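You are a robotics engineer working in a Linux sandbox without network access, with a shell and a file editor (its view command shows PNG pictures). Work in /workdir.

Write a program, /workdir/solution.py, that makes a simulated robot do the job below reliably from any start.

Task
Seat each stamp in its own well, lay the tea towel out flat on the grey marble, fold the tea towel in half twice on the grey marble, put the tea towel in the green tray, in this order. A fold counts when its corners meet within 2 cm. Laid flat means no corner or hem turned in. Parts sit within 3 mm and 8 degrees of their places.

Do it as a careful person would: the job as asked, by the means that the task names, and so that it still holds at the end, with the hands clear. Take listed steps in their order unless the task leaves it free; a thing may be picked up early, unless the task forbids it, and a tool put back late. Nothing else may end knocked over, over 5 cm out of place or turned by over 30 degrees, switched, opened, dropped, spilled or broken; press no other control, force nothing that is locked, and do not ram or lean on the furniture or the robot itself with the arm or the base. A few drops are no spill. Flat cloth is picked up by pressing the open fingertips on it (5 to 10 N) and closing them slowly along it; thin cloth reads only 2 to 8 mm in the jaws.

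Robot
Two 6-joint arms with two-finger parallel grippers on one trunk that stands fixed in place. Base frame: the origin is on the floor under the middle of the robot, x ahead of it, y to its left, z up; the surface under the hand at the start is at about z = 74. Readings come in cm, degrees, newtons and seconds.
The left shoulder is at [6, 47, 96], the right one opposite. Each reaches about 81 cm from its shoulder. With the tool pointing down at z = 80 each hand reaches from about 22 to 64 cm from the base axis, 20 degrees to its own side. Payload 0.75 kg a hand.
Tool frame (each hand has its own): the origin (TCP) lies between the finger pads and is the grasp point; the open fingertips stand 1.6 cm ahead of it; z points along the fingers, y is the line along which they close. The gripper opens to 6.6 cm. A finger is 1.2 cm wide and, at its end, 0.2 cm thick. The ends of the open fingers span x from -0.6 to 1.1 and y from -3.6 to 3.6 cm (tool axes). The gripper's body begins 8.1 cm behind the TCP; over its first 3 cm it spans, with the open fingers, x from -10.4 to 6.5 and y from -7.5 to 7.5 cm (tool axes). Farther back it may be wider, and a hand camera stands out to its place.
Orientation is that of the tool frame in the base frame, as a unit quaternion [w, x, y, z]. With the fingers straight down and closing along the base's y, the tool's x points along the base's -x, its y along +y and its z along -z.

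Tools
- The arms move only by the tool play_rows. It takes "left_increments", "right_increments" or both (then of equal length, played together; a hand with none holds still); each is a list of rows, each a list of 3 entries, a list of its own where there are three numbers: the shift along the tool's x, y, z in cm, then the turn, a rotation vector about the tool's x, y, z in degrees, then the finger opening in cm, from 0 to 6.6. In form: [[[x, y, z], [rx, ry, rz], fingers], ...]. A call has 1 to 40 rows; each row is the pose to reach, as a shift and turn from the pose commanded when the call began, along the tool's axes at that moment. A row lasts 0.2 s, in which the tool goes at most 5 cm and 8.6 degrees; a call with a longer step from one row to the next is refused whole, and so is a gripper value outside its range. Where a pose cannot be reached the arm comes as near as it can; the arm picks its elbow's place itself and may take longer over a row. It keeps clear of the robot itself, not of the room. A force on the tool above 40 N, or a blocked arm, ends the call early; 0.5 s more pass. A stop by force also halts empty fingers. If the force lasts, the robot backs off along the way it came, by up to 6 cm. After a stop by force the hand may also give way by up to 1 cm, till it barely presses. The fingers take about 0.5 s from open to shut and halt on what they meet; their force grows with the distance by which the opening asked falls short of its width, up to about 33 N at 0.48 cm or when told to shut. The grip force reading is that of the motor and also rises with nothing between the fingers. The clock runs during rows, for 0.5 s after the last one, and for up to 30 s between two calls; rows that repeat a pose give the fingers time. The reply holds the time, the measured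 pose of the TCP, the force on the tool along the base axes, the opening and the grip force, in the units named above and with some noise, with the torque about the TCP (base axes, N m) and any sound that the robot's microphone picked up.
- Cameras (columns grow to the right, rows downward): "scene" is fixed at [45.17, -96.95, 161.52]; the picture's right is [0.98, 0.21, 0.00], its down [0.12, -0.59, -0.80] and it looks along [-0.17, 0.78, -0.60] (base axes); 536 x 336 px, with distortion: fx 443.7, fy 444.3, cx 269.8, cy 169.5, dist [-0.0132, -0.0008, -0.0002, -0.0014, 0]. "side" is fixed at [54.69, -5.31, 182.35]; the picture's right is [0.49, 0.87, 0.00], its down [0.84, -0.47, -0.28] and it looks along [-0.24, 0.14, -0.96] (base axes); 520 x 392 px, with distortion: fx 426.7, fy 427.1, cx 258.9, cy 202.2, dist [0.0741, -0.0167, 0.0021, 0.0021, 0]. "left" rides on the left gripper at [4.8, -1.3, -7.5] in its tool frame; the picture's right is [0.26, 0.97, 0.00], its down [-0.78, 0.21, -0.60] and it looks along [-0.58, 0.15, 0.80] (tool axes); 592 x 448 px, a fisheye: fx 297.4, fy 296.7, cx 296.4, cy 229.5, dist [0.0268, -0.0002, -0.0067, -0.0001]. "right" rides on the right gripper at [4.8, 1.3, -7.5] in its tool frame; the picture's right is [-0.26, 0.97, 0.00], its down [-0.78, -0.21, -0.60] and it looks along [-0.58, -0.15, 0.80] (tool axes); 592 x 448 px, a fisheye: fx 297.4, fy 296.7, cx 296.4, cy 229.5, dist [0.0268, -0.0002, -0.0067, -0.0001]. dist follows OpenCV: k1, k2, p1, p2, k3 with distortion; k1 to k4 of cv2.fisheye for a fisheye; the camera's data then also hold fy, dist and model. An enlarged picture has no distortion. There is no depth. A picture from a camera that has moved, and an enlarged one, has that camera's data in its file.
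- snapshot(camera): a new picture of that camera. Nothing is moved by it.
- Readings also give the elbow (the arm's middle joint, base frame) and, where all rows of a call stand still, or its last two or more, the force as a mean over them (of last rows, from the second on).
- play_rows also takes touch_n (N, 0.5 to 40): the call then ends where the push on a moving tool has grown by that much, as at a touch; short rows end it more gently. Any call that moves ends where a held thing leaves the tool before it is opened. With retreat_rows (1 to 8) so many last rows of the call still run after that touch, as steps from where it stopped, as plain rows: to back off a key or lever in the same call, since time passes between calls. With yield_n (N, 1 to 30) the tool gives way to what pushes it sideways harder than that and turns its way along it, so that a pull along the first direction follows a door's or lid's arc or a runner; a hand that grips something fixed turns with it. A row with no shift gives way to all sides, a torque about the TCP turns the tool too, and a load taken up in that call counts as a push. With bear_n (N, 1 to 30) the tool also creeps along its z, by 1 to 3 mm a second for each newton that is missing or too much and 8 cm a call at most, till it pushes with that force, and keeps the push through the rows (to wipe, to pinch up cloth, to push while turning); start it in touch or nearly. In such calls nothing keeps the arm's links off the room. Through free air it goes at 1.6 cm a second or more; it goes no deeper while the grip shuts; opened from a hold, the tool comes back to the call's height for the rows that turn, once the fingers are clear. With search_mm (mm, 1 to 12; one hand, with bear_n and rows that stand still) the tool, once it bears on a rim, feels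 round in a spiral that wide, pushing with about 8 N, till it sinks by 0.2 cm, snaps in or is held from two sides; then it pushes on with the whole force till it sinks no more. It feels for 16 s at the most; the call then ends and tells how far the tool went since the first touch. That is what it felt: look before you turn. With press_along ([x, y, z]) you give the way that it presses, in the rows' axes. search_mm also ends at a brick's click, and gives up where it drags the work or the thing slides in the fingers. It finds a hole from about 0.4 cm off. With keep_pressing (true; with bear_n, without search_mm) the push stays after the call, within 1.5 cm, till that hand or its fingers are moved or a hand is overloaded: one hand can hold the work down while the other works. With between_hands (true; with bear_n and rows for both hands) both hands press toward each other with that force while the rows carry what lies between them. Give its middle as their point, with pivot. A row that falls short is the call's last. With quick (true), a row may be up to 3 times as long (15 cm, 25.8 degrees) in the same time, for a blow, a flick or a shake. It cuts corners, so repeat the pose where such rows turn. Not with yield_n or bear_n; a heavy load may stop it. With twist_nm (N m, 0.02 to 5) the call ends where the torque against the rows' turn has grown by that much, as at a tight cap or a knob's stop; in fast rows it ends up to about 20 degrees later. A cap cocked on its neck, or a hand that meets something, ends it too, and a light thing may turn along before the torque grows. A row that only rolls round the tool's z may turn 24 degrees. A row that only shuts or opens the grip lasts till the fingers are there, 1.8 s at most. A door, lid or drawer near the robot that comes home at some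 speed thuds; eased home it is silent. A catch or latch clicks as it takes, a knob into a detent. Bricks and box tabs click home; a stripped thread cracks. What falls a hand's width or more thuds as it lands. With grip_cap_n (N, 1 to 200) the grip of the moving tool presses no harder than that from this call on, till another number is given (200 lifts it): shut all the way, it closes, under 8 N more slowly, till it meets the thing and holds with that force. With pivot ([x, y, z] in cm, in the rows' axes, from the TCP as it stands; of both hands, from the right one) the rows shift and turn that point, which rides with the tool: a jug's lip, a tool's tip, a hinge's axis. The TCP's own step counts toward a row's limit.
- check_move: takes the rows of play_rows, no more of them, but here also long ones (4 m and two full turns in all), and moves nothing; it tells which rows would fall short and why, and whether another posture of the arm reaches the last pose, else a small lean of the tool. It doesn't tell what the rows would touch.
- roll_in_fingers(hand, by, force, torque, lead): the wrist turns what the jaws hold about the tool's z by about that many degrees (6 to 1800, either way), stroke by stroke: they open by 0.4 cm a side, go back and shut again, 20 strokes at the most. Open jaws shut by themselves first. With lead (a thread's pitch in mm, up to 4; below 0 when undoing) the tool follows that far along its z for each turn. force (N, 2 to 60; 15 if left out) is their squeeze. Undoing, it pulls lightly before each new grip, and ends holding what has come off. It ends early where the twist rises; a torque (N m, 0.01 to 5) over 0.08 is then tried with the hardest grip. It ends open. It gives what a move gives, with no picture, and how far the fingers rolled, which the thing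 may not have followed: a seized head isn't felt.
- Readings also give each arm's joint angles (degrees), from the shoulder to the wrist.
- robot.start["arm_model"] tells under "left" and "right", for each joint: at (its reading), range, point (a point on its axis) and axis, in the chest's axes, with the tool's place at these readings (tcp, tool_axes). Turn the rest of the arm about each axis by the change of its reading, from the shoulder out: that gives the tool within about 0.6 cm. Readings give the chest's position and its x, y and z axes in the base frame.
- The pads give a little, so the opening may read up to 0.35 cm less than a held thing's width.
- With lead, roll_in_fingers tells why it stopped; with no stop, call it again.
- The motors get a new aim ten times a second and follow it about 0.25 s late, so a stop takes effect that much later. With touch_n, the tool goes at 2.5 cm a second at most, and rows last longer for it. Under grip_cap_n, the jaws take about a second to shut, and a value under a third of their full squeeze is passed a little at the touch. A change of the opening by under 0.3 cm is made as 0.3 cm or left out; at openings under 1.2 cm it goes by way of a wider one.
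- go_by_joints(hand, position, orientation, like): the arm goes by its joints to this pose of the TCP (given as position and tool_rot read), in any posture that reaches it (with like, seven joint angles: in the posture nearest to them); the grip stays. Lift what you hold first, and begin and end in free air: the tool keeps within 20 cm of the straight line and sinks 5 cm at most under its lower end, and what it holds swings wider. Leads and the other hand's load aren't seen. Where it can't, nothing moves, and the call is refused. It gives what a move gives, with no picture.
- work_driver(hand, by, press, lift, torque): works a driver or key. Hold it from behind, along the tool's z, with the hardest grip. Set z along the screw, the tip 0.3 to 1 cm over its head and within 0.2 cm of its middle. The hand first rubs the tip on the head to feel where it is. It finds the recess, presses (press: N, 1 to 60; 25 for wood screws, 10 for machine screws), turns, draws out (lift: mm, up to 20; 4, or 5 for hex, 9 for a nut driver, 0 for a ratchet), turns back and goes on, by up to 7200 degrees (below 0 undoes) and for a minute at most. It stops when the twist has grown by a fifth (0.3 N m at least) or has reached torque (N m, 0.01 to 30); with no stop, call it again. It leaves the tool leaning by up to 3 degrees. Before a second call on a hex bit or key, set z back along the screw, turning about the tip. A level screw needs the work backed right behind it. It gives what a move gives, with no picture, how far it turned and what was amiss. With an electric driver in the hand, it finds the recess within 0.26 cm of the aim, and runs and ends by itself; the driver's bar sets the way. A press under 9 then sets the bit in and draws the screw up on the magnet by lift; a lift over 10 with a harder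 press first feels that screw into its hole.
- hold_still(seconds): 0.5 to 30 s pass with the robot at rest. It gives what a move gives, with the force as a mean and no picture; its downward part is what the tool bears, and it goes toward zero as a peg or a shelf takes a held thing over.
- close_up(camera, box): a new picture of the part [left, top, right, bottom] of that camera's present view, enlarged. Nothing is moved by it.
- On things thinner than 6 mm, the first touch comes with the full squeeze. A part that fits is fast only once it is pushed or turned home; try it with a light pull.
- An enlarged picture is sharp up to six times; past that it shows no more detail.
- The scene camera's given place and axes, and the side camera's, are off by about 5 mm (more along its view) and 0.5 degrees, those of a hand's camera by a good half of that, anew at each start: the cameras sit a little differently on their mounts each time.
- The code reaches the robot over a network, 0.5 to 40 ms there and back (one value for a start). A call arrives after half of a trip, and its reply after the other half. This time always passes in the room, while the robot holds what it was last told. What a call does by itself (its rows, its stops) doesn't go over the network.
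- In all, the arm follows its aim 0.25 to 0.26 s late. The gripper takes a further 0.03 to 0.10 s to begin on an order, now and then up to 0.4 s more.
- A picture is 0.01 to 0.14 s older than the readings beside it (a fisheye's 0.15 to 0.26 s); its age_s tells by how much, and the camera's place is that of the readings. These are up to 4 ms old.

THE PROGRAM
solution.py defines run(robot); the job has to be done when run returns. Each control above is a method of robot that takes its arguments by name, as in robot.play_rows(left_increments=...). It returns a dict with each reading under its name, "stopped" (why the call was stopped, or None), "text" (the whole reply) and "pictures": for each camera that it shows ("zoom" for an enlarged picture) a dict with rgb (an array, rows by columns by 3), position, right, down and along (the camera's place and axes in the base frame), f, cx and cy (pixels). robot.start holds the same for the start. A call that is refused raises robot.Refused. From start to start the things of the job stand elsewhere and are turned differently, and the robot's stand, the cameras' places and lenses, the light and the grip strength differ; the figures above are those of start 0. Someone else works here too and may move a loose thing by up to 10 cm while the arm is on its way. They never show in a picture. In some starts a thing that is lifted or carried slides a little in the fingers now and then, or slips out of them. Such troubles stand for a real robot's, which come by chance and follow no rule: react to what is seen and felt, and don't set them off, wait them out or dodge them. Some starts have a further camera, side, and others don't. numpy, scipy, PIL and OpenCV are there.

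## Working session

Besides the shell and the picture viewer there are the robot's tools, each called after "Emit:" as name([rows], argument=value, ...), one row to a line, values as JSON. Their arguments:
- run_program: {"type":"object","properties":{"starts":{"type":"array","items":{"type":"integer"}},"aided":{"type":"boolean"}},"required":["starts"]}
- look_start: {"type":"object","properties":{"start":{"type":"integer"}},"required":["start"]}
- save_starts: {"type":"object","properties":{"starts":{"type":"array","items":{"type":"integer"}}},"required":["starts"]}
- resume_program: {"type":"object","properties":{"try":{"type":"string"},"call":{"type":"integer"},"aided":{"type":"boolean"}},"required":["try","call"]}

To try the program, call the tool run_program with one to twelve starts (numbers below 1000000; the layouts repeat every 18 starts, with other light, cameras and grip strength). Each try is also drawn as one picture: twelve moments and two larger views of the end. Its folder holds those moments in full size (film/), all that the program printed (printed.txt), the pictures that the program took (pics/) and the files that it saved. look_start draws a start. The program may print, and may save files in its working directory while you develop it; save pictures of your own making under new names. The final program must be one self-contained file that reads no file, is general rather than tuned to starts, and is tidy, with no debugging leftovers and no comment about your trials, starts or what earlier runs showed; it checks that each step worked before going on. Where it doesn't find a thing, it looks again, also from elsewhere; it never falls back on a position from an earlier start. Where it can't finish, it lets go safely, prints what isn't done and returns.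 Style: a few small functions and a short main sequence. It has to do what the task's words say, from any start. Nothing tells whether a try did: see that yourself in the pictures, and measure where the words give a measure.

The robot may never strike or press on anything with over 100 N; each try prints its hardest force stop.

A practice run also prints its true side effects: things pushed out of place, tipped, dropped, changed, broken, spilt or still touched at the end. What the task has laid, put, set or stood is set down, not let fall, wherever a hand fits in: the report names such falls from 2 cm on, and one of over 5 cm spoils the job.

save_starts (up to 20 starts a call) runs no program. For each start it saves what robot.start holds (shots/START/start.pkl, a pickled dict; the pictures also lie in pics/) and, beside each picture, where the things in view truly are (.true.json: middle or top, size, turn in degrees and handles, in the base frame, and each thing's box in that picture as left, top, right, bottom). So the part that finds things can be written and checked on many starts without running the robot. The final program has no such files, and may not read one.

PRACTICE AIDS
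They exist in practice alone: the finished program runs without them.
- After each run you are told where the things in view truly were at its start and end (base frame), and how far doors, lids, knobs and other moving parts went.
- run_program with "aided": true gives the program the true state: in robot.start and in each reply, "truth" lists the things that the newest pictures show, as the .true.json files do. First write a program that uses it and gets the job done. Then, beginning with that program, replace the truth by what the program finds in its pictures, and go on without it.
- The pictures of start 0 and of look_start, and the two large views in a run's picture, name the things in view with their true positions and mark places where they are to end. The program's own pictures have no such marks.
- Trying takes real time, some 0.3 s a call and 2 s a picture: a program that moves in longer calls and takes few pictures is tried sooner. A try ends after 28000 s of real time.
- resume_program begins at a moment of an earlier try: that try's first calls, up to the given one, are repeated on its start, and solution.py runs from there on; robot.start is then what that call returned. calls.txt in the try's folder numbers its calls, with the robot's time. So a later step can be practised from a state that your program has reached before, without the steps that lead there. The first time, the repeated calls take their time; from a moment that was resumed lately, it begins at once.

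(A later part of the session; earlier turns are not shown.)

```bash
cd /workdir && cat dev/src/d_clothsee.py && cat dev/uv.py && cat solution.py | tail -60
```

```text
# ---------------------------------------------------------------- seeing marble, tray and towel

MARBLE, TRAY, TRAY_RIM, TRAY_FLOOR = vec(38, 50), vec(27, 20.5), TABLE + 2.2, TABLE + 0.4
LENGTH, WIDTH, BLUE_STRIPE, WHITE_STRIPE = 44.0, 30.2, 3.2, 1.2
WORKTOP = vec(12, -40), vec(72, 80)
SCALE = 6

Corner = namedtuple("Corner", "score place along across sense")


def disc(radius):
    return cv2.getStructuringElement(cv2.MORPH_ELLIPSE, (2 * round(radius * SCALE) + 1,) * 2)


def largest(mask):
    parts, count = ndimage.label(mask)
    return parts == 1 + np.argmax(np.bincount(parts.ravel(), minlength=2)[1:])


def rectangle(places):
    """Middle, size and bearing of the long side of the smallest rectangle round some places."""
    middle, size, angle = cv2.minAreaRect(np.float32(places[:, :2]))
    return vec(*middle), vec(max(size), min(size)), wrap(angle + 90 * (size[1] > size[0]), 180)


def see_marble(picture):
    """Middle of the marble, as the oblong with the best border of grey against wood, and that border's contrast."""
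    points = grid(*WORKTOP, TABLE, SCALE)
    rgb = redraw(picture, points)
    warmth = np.where(rgb.max(2) > 40, np.clip(-blueness(rgb), -0.05, 0.45), 0.15)
    rows, columns = np.int32(MARBLE * SCALE)
    border = np.pad(np.pad(np.zeros((rows - 2 * SCALE, columns - 2 * SCALE)), SCALE, constant_values=-1), SCALE, constant_values=1)
    contrast = cv2.filter2D(warmth, -1, border - border.mean() * np.abs(border) / np.abs(border).mean()) / (border > 0).sum()
    return points[np.unravel_index(contrast.argmax(), contrast.shape)][:2], contrast.max()


def see_tray(picture):
    """Middle, size and bearing of the largest green thing; None if there is none."""
    points = grid(*WORKTOP, TRAY_RIM, SCALE)
    red, green, blue = np.moveaxis(np.log(cv2.GaussianBlur(redraw(picture, points), (0, 0), 1) + np.float32(8)), 2, 0)
    mask = ndimage.binary_opening((green - red > 0.17) & (blue - green < 0.3 * (green - red)), disc(0.2))
    mask &= largest(cv2.dilate(np.uint8(mask), disc(1.5)))
    return rectangle(points[mask]) if mask.sum() > 60 * SCALE ** 2 else None


class Towel:
    """The towel on the worktop, between two corners of a box, as pictures of equal bands of that box show it."""

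    def __init__(self, pictures, low, high, height=TABLE):
        self.points = grid(low, high, height + 0.1, SCALE)
        bands = map(redraw, pictures, np.array_split(self.points, len(pictures)))
        self.rgb = cv2.GaussianBlur(np.vstack(list(bands)), (0, 0), 0.7)
        level = np.log(self.rgb + np.float32(8))
        tint = np.minimum(level[..., 2] - level[..., 0], 3 * (level[..., 2] - level[..., 1]))
        grey = (np.abs(tint) < 0.25) & (self.rgb.min(2) > 40)
        cast, light = (np.median(values[grey]) if grey.any() else 0 for values in (tint, self.rgb.max(2)))
        self.hidden = ndimage.binary_opening((self.rgb.max(2) <= 0.45 * light) & (tint < cast + 0.4), disc(0.4))
        blue = ndimage.binary_opening((tint > cast + 0.25) & (level[..., 1] > level[..., 0]) & ~self.hidden, disc(0.3))
        self.shape = ndimage.binary_fill_holes(largest(cv2.morphologyEx(np.uint8(blue), cv2.MORPH_CLOSE, disc(1.2))))
        self.blue = blue & self.shape
        self.places = self.points[self.shape][:, :2]
        if len(self.places) < 5 * SCALE ** 2:
            raise Trouble("the towel is not where it was expected")
        self.edge = max(cv2.findContours(np.uint8(self.shape), cv2.RETR_EXTERNAL, cv2.CHAIN_APPROX_NONE)[0], key=len)[:, 0, ::-1]
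        self.outline = self.points[tuple(self.edge.T)][:, :2]

    def inner(self):
        """Places well inside of its outline."""
        return self.points[cv2.erode(np.uint8(self.shape), disc(2)) > 0][::7, :2]

    def corners(self, senses=(1, -1)):
        """What looks most like corners of its blue part, best first, with the ways along the long and the short side.
        The sense is 1 where the short side runs to the left of the long one."""
        u, v = np.meshgrid(np.arange(-2.9, 7, 0.4), np.arange(-1.9, 4, 0.4), indexing="ij")
        inside = (u > 0) & (v > 0)
        stripe = inside & (u % (BLUE_STRIPE + WHITE_STRIPE) < BLUE_STRIPE)
        near = np.exp(-np.hypot(u, v) / 4)
        weights = sum(share * part * near / near[part].sum() for share, part in ((1, stripe), (-0.3, inside & ~stripe), (-1.5, ~inside)))
        blue = np.pad(np.float32(self.blue), 9 * SCALE)
        covered = np.pad(np.float32(self.shape | self.hidden), 9 * SCALE, constant_values=1)
        turns, scores = list(itertools.product(range(0, 360, 6), senses)), []
        for angle, sense in turns:
            offsets = np.int32(np.round(SCALE * (u[..., None] * way(angle) + v[..., None] * way(angle + 90 * sense) + 9)))
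            scores.append(sum(image[tuple(np.moveaxis(self.edge[:, None] + offsets[part], 2, 0))] @ weights[part]
                              for image, part in ((blue, inside), (covered, ~inside))))
        scores, places, found = np.array(scores), self.outline, []
        while scores.max() > 0.3:
            turn, spot = np.unravel_index(scores.argmax(), scores.shape)
            angle, sense = turns[turn]
            found.append(Corner(scores.max(), places[spot], way(angle), way(angle + 90 * sense), sense))
            scores[:, norm(places - places[spot]) < 4] = 0
        return found

    def frame(self, facing=90):
        """Middle and size of the rectangle round its blue part, and the ways along the long and the short side."""
        middle, size, angle = rectangle(self.places)
        angle = wrap(angle - facing, 180) + facing
        return middle, size, way(angle), way(angle - 90)

    def quadrilateral(self, facing=90):
        """Where straight lines along its four sides meet, in order round it, a long side first."""
        middle, size, along, across = self.frame(facing)
        lines = []
        for out, (reach, half) in zip((along, across, -along, -across), itertools.cycle((size / 2, size[::-1] / 2))):
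            side = way(bearing(out) + 90)
            depth, place = (self.outline - middle) @ out, (self.outline - middle) @ side
            near = (depth > max(reach - 4, 0)) & (np.abs(place) < half - 2)
            slope, offset = np.polyfit(place[near], depth[near], 1) if near.sum() > 10 else (0, reach)
            lines.append(np.r_[out - slope * side, offset])
        return np.array([middle + np.linalg.solve([a[:2], b[:2]], [a[2], b[2]]) for a, b in zip(lines, np.roll(lines, -1, 0))])

    def misfit(self, length, width):
        """By how many cm, at worst, it differs from a whole rectangle of this size."""
        tips = self.quadrilateral()
        sides = norm(np.roll(tips, -1, 0) - tips) - [length, width, length, width]
        bulges = [cv2.pointPolygonTest(np.float32(tips), place.tolist(), True) for place in self.outline[::3]]
        return max(np.abs(sides).max() / 1.3, np.abs(bulges).max(), max(norm(self.outline - tip).min() for tip in tips))

    def colours(self, places):
        rows, columns = np.moveaxis((places - self.points[0, 0, :2]) * SCALE, -1, 0).astype(np.float32)
        return np.log(cv2.remap(self.rgb, columns, rows, cv2.INTER_LINEAR) + np.float32(8))

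    def hem_end(self):
        """1 if, lying flat, it has its white hem at the left end, else -1."""
        a, b, c, d = self.quadrilateral()
        unlike = []
        for ends, out in (((a, d), unit(a - b)), ((b, c), unit(b - a))):
            line = np.linspace(*ends, 60)[3:-3, None]
            beyond, stripe = (self.colours(line + np.outer(start + vec(0.4, 0.6, 0.8), out)) for start in (0, -BLUE_STRIPE - WHITE_STRIPE))
            unlike.append(np.abs(beyond - stripe).mean())
        return 1 if unlike[0] < unlike[1] else -1

    def stripe_way(self, point, roughly, within=12):
        """The way in which the stripes run near a point."""
        smooth = cv2.GaussianBlur(np.float32(self.blue), (0, 0), 2)
        slopes = np.gradient(smooth, axis=0) + 1j * np.gradient(smooth, axis=1)
        near = (norm(self.points[..., :2] - point) < within) & (cv2.erode(np.uint8(self.shape), disc(1)) > 0)
        angle = np.degrees(np.angle(-(slopes[near] ** 2).sum())) / 2
        return way(bearing(roughly) + wrap(angle - bearing(roughly), 180))

    def white_stripe(self, point, along):
        """The place on the middle line of the white stripe that is nearest to a point."""
        offsets = self.points[self.blue][:, :2] - point
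        phases = offsets[norm(offsets) < 6.6] @ along * 2 * np.pi / (BLUE_STRIPE + WHITE_STRIPE)
        taper = np.cos(norm(offsets[norm(offsets) < 6.6]) / 6.6 * np.pi / 2)
        return point + along * np.angle(-taper @ np.exp(1j * phases)) * (BLUE_STRIPE + WHITE_STRIPE) / (2 * np.pi)

    def end_of(self, point, out):
        """Where a line from a point leaves it."""
        band = self.places[np.abs((self.places - point) @ way(bearing(out) + 90)) < 2.2]
        if len(band) < 5 * SCALE ** 2:
            raise Trouble("the towel is no longer where it was")
        return point + out * np.percentile((band - point) @ out, 99)
"""fold error parts: python3 dev/uv.py runs/077_start*
fold 1: e = bottom minus top length, s = bottom minus top sideways (+y), at the right / left end
fold 2: d = inner excess bottom/top, m = bottom minus top half length, h = bottom minus top half toward the hems, e' = inner minus outer toward the hems"""
import sys,re,ast,numpy as np
def cs(l):
    m=re.search(r'\[\[.*?\]\]',l); return m and np.array(ast.literal_eval(m[0]))
def mx(c): return np.linalg.norm(c[:,None]-c,axis=-1).max()
for d in sys.argv[1:]:
    L=open(d+'/log.txt').read().split('\n'); out=d[5:].replace('_start','/'); n=0; flat=None; slid=''
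    for l in L:
        if '] survey' in l and cs(l) is not None: flat=cs(l); n=0
        if '] slide' in l: slid='S'
        c=cs(l)
        if c is None: continue
        if '] see_folded' in l and mx(c)>20:
            if n: out+=' (again)'; continue
            n=1; face=np.sign(np.cross(flat[1,:2]-flat[0,:2],flat[2,:2]-flat[1,:2])); hem=np.sign(flat[0,1]-flat[1,1])
            w=c[0,:2]-c[3,:2]+c[1,:2]-c[2,:2]; rightward=abs(w[0])>abs(w[1])
            top=[0,3] if (hem>0) else [1,2]; bot=[1,2] if hem>0 else [0,3]
            w=w/np.linalg.norm(w)
            if rightward: w*=np.sign(w[0]); u=np.array([-w[1],w[0]])
            else: w*=np.sign(w[1]); u=np.array([-w[1],w[0]])
            k=np.argsort(c[top,:2]@w); top=[top[i] for i in k]; bot=[bot[i] for i in k]
            D=(c[bot]-c[top])[:,:2]
            out+=f" f{face:+.0f} h{hem:+.0f} {'R' if rightward else 'O'}{slid:1s} e {D[0]@u:+.1f} {D[1]@u:+.1f} s {D[0]@w:+.1f} {D[1]@w:+.1f} z {c[bot[0],2]-74.1:.1f}/{c[top[0],2]-74.1:.1f} {c[bot[1],2]-74.1:.1f}/{c[top[1],2]-74.1:.1f}"
        elif n and ('] see_folded' in l or l.strip().startswith('end')):
            end=l.strip().startswith('end')
            u=np.array([0,-1.]) if end else np.array([-1.,0]); v=(np.array([1.,0]) if end else np.array([0,-1.]))*(-1 if rightward else 1)
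            b,t=(0,1) if not rightward else (1,0)
            ob,ib,it,ot=(c[i,:2] for i in (top[b],bot[b],bot[t],top[t]))
            out+=f" | {'tray' if end else 'F2'} d {(ib-ob)@u:+.1f} {(it-ot)@u:+.1f} m {(ob+ib-it-ot)@u/2:+.1f} h {(ob+ib-it-ot)@v/2:+.1f} e' {(ib-ob)@v:+.1f} {(it-ot)@v:+.1f} MAX {mx(c[:,:2]):.1f}/{mx(c):.1f}"
    if n: print(out)
import sys; sys.path.insert(0,'/workdir/dev')
from dbg import *
def run(robot):
    a,cp=begin(robot); watch_cloth(); main.ROUNDS[0]=3
    try:
        main.calibrate(a); site=main.Site(a)
        sv=main.survey
        def survey(*x):
            t=sv(*x)
            if len(x)<3 and a.read['time']>(215 if t.misfit(BLUE_LENGTH,WIDTH)>9 else 270) and t.misfit(BLUE_LENGTH,WIDTH)>1.7: raise SystemExit
            return t
        main.survey=survey
        t=main.spread(a,site); checkpoint(a,'flat',site=site,towel=t)
        c=corners(a); u,v=c[1]-c[0],c[2]-c[1]; main.RIGHTWARD[0]=u[0]*v[1]-u[1]*v[0]<0
        half,facing,hem=main.fold_across(a,site,t); checkpoint(a,'half',site=site,half=half,facing=facing,hem=hem)
        pk=main.fold_along(a,site,half,facing,hem); checkpoint(a,'packet',site=site,packet=pk)
        main.put_in_tray(a,site,pk); st(a,'end'); tray(a)
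    except Trouble as e: print('TROUBLE',e)
    except SystemExit: print('GAVE UP')
```

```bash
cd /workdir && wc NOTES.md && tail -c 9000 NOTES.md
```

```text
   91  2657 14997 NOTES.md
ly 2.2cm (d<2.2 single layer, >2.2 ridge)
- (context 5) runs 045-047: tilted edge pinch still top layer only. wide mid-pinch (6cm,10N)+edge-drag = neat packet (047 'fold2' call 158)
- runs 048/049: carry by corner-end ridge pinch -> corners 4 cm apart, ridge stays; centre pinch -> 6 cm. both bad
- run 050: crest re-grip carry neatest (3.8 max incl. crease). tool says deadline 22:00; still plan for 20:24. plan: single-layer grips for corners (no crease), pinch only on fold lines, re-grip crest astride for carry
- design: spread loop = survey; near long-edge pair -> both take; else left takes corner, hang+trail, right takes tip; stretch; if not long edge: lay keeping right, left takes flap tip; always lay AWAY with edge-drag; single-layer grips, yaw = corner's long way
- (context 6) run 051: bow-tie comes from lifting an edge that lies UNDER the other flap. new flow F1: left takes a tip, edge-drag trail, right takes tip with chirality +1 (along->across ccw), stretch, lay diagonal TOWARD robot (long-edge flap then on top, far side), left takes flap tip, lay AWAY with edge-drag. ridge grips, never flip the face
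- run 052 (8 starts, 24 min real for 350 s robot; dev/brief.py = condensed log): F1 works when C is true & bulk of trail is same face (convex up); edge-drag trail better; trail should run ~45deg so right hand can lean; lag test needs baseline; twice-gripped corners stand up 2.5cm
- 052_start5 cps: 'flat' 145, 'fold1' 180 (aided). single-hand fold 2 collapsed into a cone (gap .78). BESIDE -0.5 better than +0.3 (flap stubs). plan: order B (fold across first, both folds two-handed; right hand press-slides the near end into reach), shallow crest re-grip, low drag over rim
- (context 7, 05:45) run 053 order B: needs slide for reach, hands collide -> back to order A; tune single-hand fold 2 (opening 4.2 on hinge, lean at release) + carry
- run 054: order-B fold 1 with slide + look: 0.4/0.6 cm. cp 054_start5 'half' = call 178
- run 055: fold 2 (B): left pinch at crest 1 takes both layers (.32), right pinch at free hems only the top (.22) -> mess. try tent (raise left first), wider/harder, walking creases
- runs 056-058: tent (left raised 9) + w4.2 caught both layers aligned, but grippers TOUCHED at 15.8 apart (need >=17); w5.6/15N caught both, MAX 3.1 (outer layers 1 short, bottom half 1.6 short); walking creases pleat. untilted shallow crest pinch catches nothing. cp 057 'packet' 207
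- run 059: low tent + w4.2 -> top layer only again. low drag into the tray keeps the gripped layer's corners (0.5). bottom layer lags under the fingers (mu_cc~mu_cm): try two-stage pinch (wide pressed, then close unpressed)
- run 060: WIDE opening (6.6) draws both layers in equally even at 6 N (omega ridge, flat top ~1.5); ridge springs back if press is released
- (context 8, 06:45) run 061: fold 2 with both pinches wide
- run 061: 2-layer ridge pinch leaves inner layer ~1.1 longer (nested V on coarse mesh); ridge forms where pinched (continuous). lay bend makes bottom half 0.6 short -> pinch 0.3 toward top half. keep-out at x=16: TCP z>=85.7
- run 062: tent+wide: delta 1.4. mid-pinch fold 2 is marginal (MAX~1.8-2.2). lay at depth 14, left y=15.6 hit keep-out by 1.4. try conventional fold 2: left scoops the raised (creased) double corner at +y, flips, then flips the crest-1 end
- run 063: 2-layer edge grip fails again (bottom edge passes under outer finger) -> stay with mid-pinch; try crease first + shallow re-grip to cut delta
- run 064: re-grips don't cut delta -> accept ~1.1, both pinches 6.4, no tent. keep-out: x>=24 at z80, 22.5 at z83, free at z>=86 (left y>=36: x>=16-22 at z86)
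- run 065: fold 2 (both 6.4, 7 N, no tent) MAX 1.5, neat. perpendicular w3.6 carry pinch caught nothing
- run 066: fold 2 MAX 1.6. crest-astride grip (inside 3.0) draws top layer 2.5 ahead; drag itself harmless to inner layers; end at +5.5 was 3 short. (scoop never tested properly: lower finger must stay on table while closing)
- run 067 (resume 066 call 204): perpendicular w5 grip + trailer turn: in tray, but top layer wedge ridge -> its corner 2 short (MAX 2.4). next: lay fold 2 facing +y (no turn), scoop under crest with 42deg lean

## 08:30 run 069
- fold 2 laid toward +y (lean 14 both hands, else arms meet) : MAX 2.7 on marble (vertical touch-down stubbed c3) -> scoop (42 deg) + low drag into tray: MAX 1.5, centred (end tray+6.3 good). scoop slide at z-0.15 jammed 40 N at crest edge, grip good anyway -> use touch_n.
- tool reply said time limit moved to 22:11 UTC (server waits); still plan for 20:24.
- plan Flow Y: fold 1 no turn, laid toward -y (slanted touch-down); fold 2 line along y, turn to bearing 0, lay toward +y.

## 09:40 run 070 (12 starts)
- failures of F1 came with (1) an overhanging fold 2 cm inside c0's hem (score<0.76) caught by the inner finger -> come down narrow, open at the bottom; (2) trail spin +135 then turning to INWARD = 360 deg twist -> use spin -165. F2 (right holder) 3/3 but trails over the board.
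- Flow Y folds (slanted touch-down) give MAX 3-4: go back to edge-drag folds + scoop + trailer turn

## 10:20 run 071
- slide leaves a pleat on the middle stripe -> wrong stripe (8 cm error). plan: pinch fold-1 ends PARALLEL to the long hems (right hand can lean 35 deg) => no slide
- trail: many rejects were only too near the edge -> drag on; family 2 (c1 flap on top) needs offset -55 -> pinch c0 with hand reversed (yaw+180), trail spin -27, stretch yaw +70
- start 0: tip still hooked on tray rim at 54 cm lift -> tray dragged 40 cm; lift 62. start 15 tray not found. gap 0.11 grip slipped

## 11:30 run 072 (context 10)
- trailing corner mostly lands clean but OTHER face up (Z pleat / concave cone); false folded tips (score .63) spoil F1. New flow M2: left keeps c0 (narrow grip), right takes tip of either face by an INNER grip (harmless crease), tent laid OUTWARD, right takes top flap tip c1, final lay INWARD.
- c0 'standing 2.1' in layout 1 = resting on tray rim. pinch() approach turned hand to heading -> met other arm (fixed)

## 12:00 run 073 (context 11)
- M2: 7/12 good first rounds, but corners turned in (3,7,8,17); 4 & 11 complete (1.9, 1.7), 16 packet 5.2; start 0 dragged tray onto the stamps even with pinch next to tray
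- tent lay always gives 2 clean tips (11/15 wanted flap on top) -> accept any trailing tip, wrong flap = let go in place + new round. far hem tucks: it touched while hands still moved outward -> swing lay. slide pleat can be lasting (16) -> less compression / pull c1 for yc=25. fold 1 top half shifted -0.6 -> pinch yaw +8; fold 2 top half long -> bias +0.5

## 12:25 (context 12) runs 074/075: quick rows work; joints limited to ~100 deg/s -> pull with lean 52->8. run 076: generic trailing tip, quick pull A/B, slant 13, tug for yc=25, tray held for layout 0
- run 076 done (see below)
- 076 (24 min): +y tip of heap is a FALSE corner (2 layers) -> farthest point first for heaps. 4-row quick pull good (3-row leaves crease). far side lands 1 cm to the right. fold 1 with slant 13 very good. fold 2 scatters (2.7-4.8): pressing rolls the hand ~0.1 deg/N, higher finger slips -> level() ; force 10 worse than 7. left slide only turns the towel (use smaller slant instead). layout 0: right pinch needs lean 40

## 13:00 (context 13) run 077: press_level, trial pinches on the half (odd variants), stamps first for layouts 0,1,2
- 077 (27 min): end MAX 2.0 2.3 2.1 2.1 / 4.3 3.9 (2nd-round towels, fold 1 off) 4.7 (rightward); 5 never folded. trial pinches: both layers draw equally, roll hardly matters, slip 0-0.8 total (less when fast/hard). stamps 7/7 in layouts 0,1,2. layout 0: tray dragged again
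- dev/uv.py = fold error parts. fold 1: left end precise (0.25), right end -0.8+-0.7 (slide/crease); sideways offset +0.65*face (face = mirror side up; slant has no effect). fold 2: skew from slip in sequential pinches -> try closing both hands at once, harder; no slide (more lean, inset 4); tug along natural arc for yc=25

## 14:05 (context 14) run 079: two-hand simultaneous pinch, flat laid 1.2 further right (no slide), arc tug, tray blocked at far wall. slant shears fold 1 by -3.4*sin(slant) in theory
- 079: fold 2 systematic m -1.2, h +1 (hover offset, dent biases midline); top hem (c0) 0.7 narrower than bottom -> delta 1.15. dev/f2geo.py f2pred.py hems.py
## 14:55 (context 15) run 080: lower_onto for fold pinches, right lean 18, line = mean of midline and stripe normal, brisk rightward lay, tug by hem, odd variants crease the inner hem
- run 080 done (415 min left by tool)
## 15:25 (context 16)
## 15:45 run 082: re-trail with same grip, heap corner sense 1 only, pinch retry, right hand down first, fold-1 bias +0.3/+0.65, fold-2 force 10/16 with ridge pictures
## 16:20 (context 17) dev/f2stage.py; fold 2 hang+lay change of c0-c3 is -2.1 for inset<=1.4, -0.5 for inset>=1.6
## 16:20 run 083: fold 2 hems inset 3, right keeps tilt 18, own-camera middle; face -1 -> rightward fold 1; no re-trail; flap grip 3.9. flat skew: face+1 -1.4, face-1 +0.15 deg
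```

```bash
cd /workdir && cat dev/dbg.py && cat dev/brief.py && ls runs/083_start125 runs/083_start125/dbg | head -80
```

```text
"""dev helpers: logging arms, state save/restore for resume"""
import sys,time,pickle,os,glob
sys.path.insert(0,'/workdir/dev')
import main
from main import *
np.set_printoptions(precision=2,suppress=True,linewidth=200)
T0=time.time()
_call=Arms.call
def call(self,control,**k):
    r=_call(self,control,**k)
    extra=[l for l in r['text'].split('\n') if l and not l.startswith(('time','left_','right_','chest','left joints','right joints','stops so'))]
    if extra: print('   note:',r['time'],control,extra)
    return r
Arms.call=call
def show(a,tag,*hs):
    print(f"[{a.read['time']:.1f}s/{time.time()-T0:.0f}s] {tag}",*[f"{h} at {a.pose(h)[0]} off {a.pose(h)[0]-a.goal(h)[0]} F{a.read[h+'_force']} gap {a.gap(h)} q{a.joints(h).round().astype(int)}" for h in hs])
def thing(src,name):
    for t in (src.read if isinstance(src,Arms) else src).get('truth') or []:
        if t['name']==name: return t
def keep(name,obj): pickle.dump(obj,open(name+'.pkl','wb'))
def load(run,name): return pickle.load(open(glob.glob(f'/workdir/runs/{run}*/{name}.pkl')[0],'rb'))
def quiet():
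    sys.stdout=open('log.txt','w',buffering=1)
def draw(pic,solids,pose,spots=None):
    im=np.array(pic['rgb']).copy()
    if spots is not None:
        for u,v in spots.astype(int): im[v,u]=(0,255,255)
    for s in solids:
        c=project(pic,placed(s,pose)); cv2.polylines(im,[np.int32(cv2.convexHull(np.float32(c))*16)],True,(0,0,0),1,cv2.LINE_AA,4)
    return im
NPIC=[0]
def save(tag,im):
    os.makedirs('dbg',exist_ok=True); NPIC[0]+=1; cv2.imwrite(f'dbg/{NPIC[0]:03d}_{tag}.jpg',np.ascontiguousarray(im[...,::-1])); return NPIC[0]
def short(v):
    if isinstance(v,np.ndarray): return str(v) if v.size<25 else f'array{v.shape}'
    if isinstance(v,(tuple,list)): return '('+', '.join(short(x) for x in v[:8])+')'
    if isinstance(v,Rot): return 'R'
    if isinstance(v,dict): return 'pic' if 'rgb' in v else '{'+', '.join(f'{k}:{short(x)}' for k,x in v.items())+'}'
    if isinstance(v,Arms): return ''
    if isinstance(v,float): return f'{v:.2f}'
    return str(v)
ARMS=[None]
def trace(*names):
    for n in names:
        def wrapf(f,n):
            def g(*a,**k):
                if a and isinstance(a[0],Arms): ARMS[0]=a[0]
                try: r=f(*a,**k)
                except Trouble as e:
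                    print(f'[{ARMS[0].read["time"]:.0f}s] {n} raised',e); raise
                A=ARMS[0]
                print(f'[{A.read["time"] if A else 0:.0f}s/{time.time()-T0:.0f}] {n}{short([x for x in a if isinstance(x,str)])} ->',short(r)); return r
            return g
        setattr(main,n,wrapf(getattr(main,n),n))
def watch_fits():
    _fo=main.fit_outline
    def fo(picture,solids,spots,g,f):
        r=_fo(picture,solids,spots,g,f); n=save('fit',draw(picture,solids,r[0],spots)); keep(f'dbg/{n:03d}',(picture,g,f)); print('     fit',n,r[0],round(r[1],2),'moved',r[0]-g[0]); return r
    main.fit_outline=fo

def watch_moves():
    _lo=Arms.lower_onto
    def lo(s,h,p,R,**k):
        r=_lo(s,h,p,R,**k); print('     lower_onto miss',s.pose(h)[0]-p,s.gap(h)); return r
    Arms.lower_onto=lo
    _ph=main.press_home
    def ph(a,seat,turn):
        r=_ph(a,seat,turn); print('     press_home',r,a.pose('right')[0]-seat,a.read['right_force']); return r
    main.press_home=ph

# ---- checkpoints for resume_program
def ncalls():
    return NC[0]
NC=[0]
class Counting:
    def __init__(s,robot): s._r=robot; s.start=robot.start; s.Refused=robot.Refused
    def __getattr__(s,n):
        f=getattr(s._r,n)
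        def g(**k):
            NC[0]+=1; r=f(**k); LAST[0]=r; return r
        return g
LAST=[None]
def checkpoint(a,tag,**extra):
    a.wait(); st={k:v for k,v in a.__dict__.items() if k!='robot'}
    keep('cp_'+tag,dict(state=st,start=a.robot.start,n=NC[0],extra=extra)); print('CHECKPOINT',tag,'call',NC[0],'time',a.read['time'])
def begin(robot):
    """Arms, and the extras of the checkpoint if this is a resumed run"""
    quiet(); r=Counting(robot)
    if robot.start['time']<0.01: a=Arms(r); ARMS[0]=a; return a,None
    for f in sorted(glob.glob('/workdir/runs/*/cp_*.pkl')):
        c=pickle.load(open(f,'rb')); rd=c['state']['read']
        if abs(rd['time']-robot.start['time'])<0.3 and norm(vec(*rd['left_position'])-robot.start['left_position'])<0.3 and norm(vec(*rd['right_position'])-robot.start['right_position'])<0.3:
            r.start=c['start']; a=Arms(r); a.__dict__.update(c['state']); a.read.update(robot.start); NC[0]=c['n']; ARMS[0]=a; print('resumed',f); return a,dict(c['extra'],tag=f.split('cp_')[1][:-4])
    raise SystemExit('no checkpoint')
def corners(a):
    t=thing(a,'tea towel'); return None if t is None else np.array(t['own_corners'])
def towel(a,tag=''):
    t=thing(a,'tea towel'); print('   towel',tag,*((t['own_corners'],t['lies_open'],'top',t['top_z']) if t else ['unseen']))
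def shot(a,tag,pic):
    n=save(tag,pic['rgb']); keep(f'dbg/{n:03d}_{tag}',dict(pic=pic,towel=thing(a,'tea towel'),truth=a.read.get('truth')))
_look=Arms.look
def look(s,*x,**k):
    p=_look(s,*x,**k)
    if LAST[0] and LAST[0].get('truth'): s.read['truth']=LAST[0]['truth']
    return p
Arms.look=look
def draw_towel(T,C=None,true=None):
    im=T.rgb.copy(); px=lambda p:tuple(np.int32((np.asarray(p)[:2]-T.points[0,0,:2])[::-1]*SCALE).tolist())
    cv2.drawContours(im,cv2.findContours(np.uint8(T.shape),cv2.RETR_EXTERNAL,cv2.CHAIN_APPROX_NONE)[0],-1,(255,255,0),1)
    for s,c,l,w,_ in C or []:
        if s<0.45: continue
        cv2.line(im,px(c),px(c+5*l),(255,0,0),2); cv2.line(im,px(c),px(c+2.5*w),(0,255,0),2); cv2.putText(im,'%d'%(100*s),px(c-2*l-2*w),0,0.45,(0,0,0),1,cv2.LINE_AA)
    for i,c in enumerate([] if true is None else true): cv2.circle(im,px(c),3,(255,0,255),-1)
    return im
def tray(a,tag=''):
    t=thing(a,'green tray'); print('   tray',tag,t and {k:v for k,v in t.items() if k not in('name','box','size')})
def variant(name):
    os.makedirs('/workdir/locks',exist_ok=True)
    for i in range(99):
        try: os.mkdir(f'/workdir/locks/{name}_{i}'); print('VARIANT',i,time.strftime('%H:%M:%S')); return i
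        except FileExistsError: pass
def survey_dbg(a,yc,tag):
    a.follow({h:[(None,None,OPEN)] for h in HANDS}); a.park('right')
    area=np.array([[x,yc+y,74] for x in (21,61) for y in (-26,0,26)],float)
    pic=overlook(a,area); shot(a,tag,pic); towel(a); return pic
def P(h,p,yaw=None,g=None): return (p,upright(h,p,yaw),g)
def meet(a):
    c=corners(a); print('   meet 03/12',norm(c[0]-c[3]).round(1),norm(c[1]-c[2]).round(1),'01/23',norm(c[0]-c[1]).round(1),norm(c[2]-c[3]).round(1),'02/13',norm(c[0]-c[2]).round(1),norm(c[1]-c[3]).round(1))
def pinch2(a,h,spot,turn,width,force=6):
    point = at(spot, TABLE + 0.8) - turn.apply(TIPS)
    a.follow({h: [(point + [0, 0, 4], turn, width), (point, None, None)]}, step=1.5)
    down = turn.inv().apply([0, 0, -1]).tolist()
    a.fingers(h, *[width] * 5, bear_n=force, press_along=down)
    for _ in range(3):
        g=a.gap(h); ok=a.fingers(h, g/2, 0, 0, bear_n=force, press_along=down)
        if ok: break
def TP(h,p,yaw=None,g=None):
    """pose that puts the fingertips at p"""
    R=upright(h,p+[0,0,1.65],yaw); return (p-R.apply(TIPS),R,g)

def watch_cloth():
    """log the towel steps with the truth"""
    def after(name,f):
        g0=getattr(main,name)
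        def g(*a,**k):
            A=a[0]
            try: r=g0(*a,**k)
            except Trouble as e: print(f'[{A.read["time"]:.0f}s] {name} raised',e); raise
            print(f'[{A.read["time"]:.0f}s/{time.time()-T0:.0f}] {name}',*[x for x in a if isinstance(x,str)],end=' '); f(A,a,r); return r
        setattr(main,name,g)
    def tw(A):
        t=thing(A,'tea towel'); return 'unseen' if t is None else f"{t['own_corners']} {t['lies_open']} top {t['top_z']}".replace(', ',',')
    SPOT={}
    def cd(A,a,r): SPOT[a[1]]=(a[2],a[4]); print('spot',a[2].round(1),'yaw',round(yaw_of(a[3])),'z miss',round(tips_of(A.pose(a[1]))[2]-74,1))
    after('come_down',cd)
    def hook(tag,ends=None):
        A=ARMS[0]
        if tag=='middle': return print('     own view moves the middle by',ends)
        if ends: SPOT.update({h:(ends[h],A.grip[h]) for h in ends})
        if tag in('hover','pressed'): print('    ',tag,*[f'{h} {(tips_of(A.pose(h))-at(SPOT[h][0],74)).round(2)} roll {np.degrees(A.pose(h)[1].apply([0,1,0])[2]):.1f}' for h in HANDS if h in SPOT and A.grip[h]>0 and A.pose(h)[0][2]<78],end=' ')
        st(A,tag)
        if tag=='pulled': tray(A)
    main.HOOK[0]=hook
    def pin(A,a,r):
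        for i,h in enumerate(a[1]):
            p,R=A.pose(h); tip=p+R.apply(TIPS); c=corners(A)
            print(('[%ds/0] pinch '%A.read['time'] if i else '')+h,'spot',SPOT[h][0].round(1),'miss',(tip-at(SPOT[h][0],74)).round(1),'lean',round(np.degrees(np.arccos(-R.apply([0,0,1])[2]))),'w',SPOT[h][1],'gap',A.gap(h),'roll',round(np.degrees(R.apply([0,1,0])[2]),2),'' if c is None else f'nearest c{norm(c-tip).argmin()} {norm(c-tip).min():.1f}',str(c.tolist()).replace(', ',',') if c is not None and i else '')
    after('pinch',pin)
    after('lift',lambda A,a,r:print(r,[A.gap(h) for h in a[1]],tw(A)))
    after('stretch',lambda A,a,r:print(round(r,1),[A.gap(h) for h in HANDS],tw(A)))
    after('trail',lambda A,a,r:print(tw(A)))
    after('carry_edge',lambda A,a,r:print(tw(A)))
    after('take_long_edge',lambda A,a,r:print(r))
    after('tug',lambda A,a,r:print(a[3],tw(A)))
    after('pull_off_tray',lambda A,a,r:print(r,tw(A)))
    after('let_go',lambda A,a,r:print(tw(A)))
    after('take_corner',lambda A,a,r:print(r and (round(r.score,2),r.sense,round(bearing(r.along)))))
    after('find_tray',lambda A,a,r:print(r,(thing(A,'green tray') or {}).get('centre'),(thing(A,'green tray') or {}).get('yaw')))
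    def sv(A,a,r):
        print('sides',norm(np.roll(r.quadrilateral(),-1,0)-r.quadrilateral()),'misfit',round(r.misfit(42.8,30.2),2),round(r.misfit(42.8,15.1),2),'hem',r.hem_end(),tw(A))
    after('survey',sv)
    after('see_folded',lambda A,a,r:print('band') if len(a)>4 else print('sides',norm(np.roll(r.quadrilateral(),-1,0)-r.quadrilateral()),'misfit',round(r.misfit(max(a[3]),min(a[3])),2),tw(A),corner_gap(A)))
    after('slide',lambda A,a,r:print(a[2],a[3],tw(A)))
    _i=Towel.__init__
    def init(s,pic,low,high,height=TABLE):
        A=ARMS[0]; n=NPIC[0]+1; os.makedirs('dbg',exist_ok=True); keep(f'dbg/{n:03d}',dict(pic=pic,low=low,high=high,height=height,towel=thing(A,'tea towel')))
        try: _i(s,pic,low,high,height)
        except Trouble: save('none',pic[0]['rgb']); raise
        caller=sys._getframe(1).f_code.co_name
        save(caller,draw_towel(s,s.corners() if caller in('survey','take_corner','take_long_edge') else None,corners(A)))
    Towel.__init__=init
def corner_gap(a):
    c=corners(a); return None if c is None else f'MAX {norm(c[:,None]-c).max():.1f} 01/23 {norm(c[0]-c[1]):.1f} {norm(c[2]-c[3]):.1f} 03/12 {norm(c[0]-c[3]):.1f} {norm(c[1]-c[2]):.1f}'

def watch_carry():
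    g0=main.carry
    def g(a,paths,*x,**k):
        g0(a,paths,*x,**k); t=thing(a,'tea towel'); print('     carried',[(a.pose(h)[0].round(1).tolist(),a.gap(h)) for h in paths],t and str(t['own_corners']).replace(', ',','))
    main.carry=g
def flat_state(a,site,run,n):
    d=pickle.load(open(f'/workdir/runs/{run}/dbg/{n:03d}.pkl','rb')); return Towel(d['pic'],d['low'],d['high'],d['height'])

def st(a,tag): t=thing(a,'tea towel'); print('   ',tag,t and str(t['own_corners']).replace(', ',','),t and t['top_z'],corner_gap(a))
def leaned(p,yaw,lean,toward): R=tool(yaw,lean,toward); return (p-R.apply(TIPS),R,None)
def tips(a,h): p,R=a.goal(h); return p+R.apply(TIPS)
def watch_sink():
    _s=Arms.sink
    def s(a,h,*x,**k):
        r=_s(a,h,*x,**k); print('     sink miss',(a.pose(h)[0]-a.goal(h)[0]).round(2)); return r
    Arms.sink=s

def watch_fold2(a):
    """pictures of the ridge and the corners at every stage"""
    old=main.HOOK[0]
    def ridge(tag):
        for h in ('right','left'):
            t=tips_of(a.pose(h)); save(tag+h,a.look(h,np.array([t+[x,y,z] for x in(-3,3) for y in(-4,4) for z in(-1,3)]))['rgb'])
    def scene(tag):
        cam=a.robot.start['pictures']['scene']; u,v=project(cam,tips_of(a.pose('right'))-[0,0,5])
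        save(tag,a.robot.close_up(camera='scene',box=[float(x) for x in (max(u-45,0),max(v-40,0),u+45,v+40)])['pictures']['zoom']['rgb'])
    def hook(tag,ends=None):
        old(tag,ends)
        if tag=='ridge': ridge('ridge')
    main.HOOK[0]=hook
    cl=main.carry_line; n=[0]
    def carry_line(arms,span,stages,*x,**k):
        for part in ([[s] for s in stages] if n[0]==0 else [stages]):
            cl(arms,span,part,*x,**k); st(arms,f'stage{n[0]} gaps {[arms.gap(h) for h in HANDS]} tips {[tips_of(arms.pose(h)).round(1).tolist() for h in HANDS]}'.replace('[[','[ ['))
        if n[0]==1: scene('hang'); ridge('hang')
        n[0]+=1
    main.carry_line=carry_line
"""condensed log: python3 dev/brief.py runs/052_start3 ..."""
import sys,re,ast,numpy as np
for d in sys.argv[1:]:
    out=[]
    for l in open(d+'/log.txt'):
        l=l.strip(); m=re.match(r'\[(\d+)s(/\d+)?\] (\w+)(.*)',l)
        cs=re.search(r'(\[\[.*?\]\]) ([\d.]+) top ([\d.]+)',l)
        if not m:
            if l.startswith(('CHECK','site','VARIANT')): continue
            out.append('\n  !'+l[:110]+'\n '); continue
        t,_,n,r=m.groups()
        if 'raised' in r: continue
        if n=='pinch':
            g=re.search(r'(\w+) spot \[(.*?)\].*lean (\d+) w ([\d.]+) gap ([\d.]+) roll \S+ ?(nearest (c\d) ([\d.]+))?',r); out.append(f"{g[1][0].upper()}:{g[7]}@{g[8]}/w{g[4]}/l{g[3]}")
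        elif n=='lift': out.append(('ok' if 'True' in r else 'MISS')+re.search(r'\[[\d., ]+\]',r)[0]+';')
        elif n=='take_corner': out.append('none;' if 'None' in r else r.split('(')[-1].replace('np.float64(','').replace(')','').replace(' ','')+';')
        elif n=='trail': out.append('trail')
        elif n=='take_long_edge': out.append('EDGE'+r)
        elif n in('slide','tug','pull_off_tray'): out.append(n)
        elif n=='see_folded': out.append(f"\n  {t}s FOLDED "+r[r.index('sides'):r.index('[[')]+r[r.index('MAX'):] if 'MAX' in r else r)
        elif n=='stretch': out.append('span'+r.split()[0]+';')
        elif n=='survey': out.append(f"\n  {t}s SURVEY {cs[2] if cs else ''} mis"+re.search(r'misfit ([\d.]+ [\d.]+)',r)[1]+' z'+(str([round(c[2]-74.1,1) for c in ast.literal_eval(cs[1])]).replace(' ','') if cs else '')+' |')
        elif n=='see_packet': out.append(f"\n  {t}s PACKET "+r[r.index('misfit'):][:170])
    print(d,' '.join(out),'END',t,_)
runs/083_start125:
calls.txt
cp_flat.pkl
cp_half.pkl
cp_packet.pkl
dbg
film
film.png
log.txt
pics
printed.txt
solution.py

runs/083_start125/dbg:
001.pkl
001_survey.jpg
002.pkl
002_take_corner.jpg
003.pkl
003_take_tip.jpg
004.pkl
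004_take_long_edge.jpg
005.pkl
005_survey.jpg
006.pkl
006_take_corner.jpg
007.pkl
007_take_tip.jpg
008.pkl
008_take_long_edge.jpg
009.pkl
009_take_corner.jpg
010.pkl
010_survey.jpg
011.pkl
011_close_view.jpg
012.pkl
012_close_view.jpg
013.pkl
013_see_folded.jpg
014.pkl
014_see_folded.jpg
015.pkl
015_see_folded.jpg
016.pkl
016_put_in_tray.jpg
```

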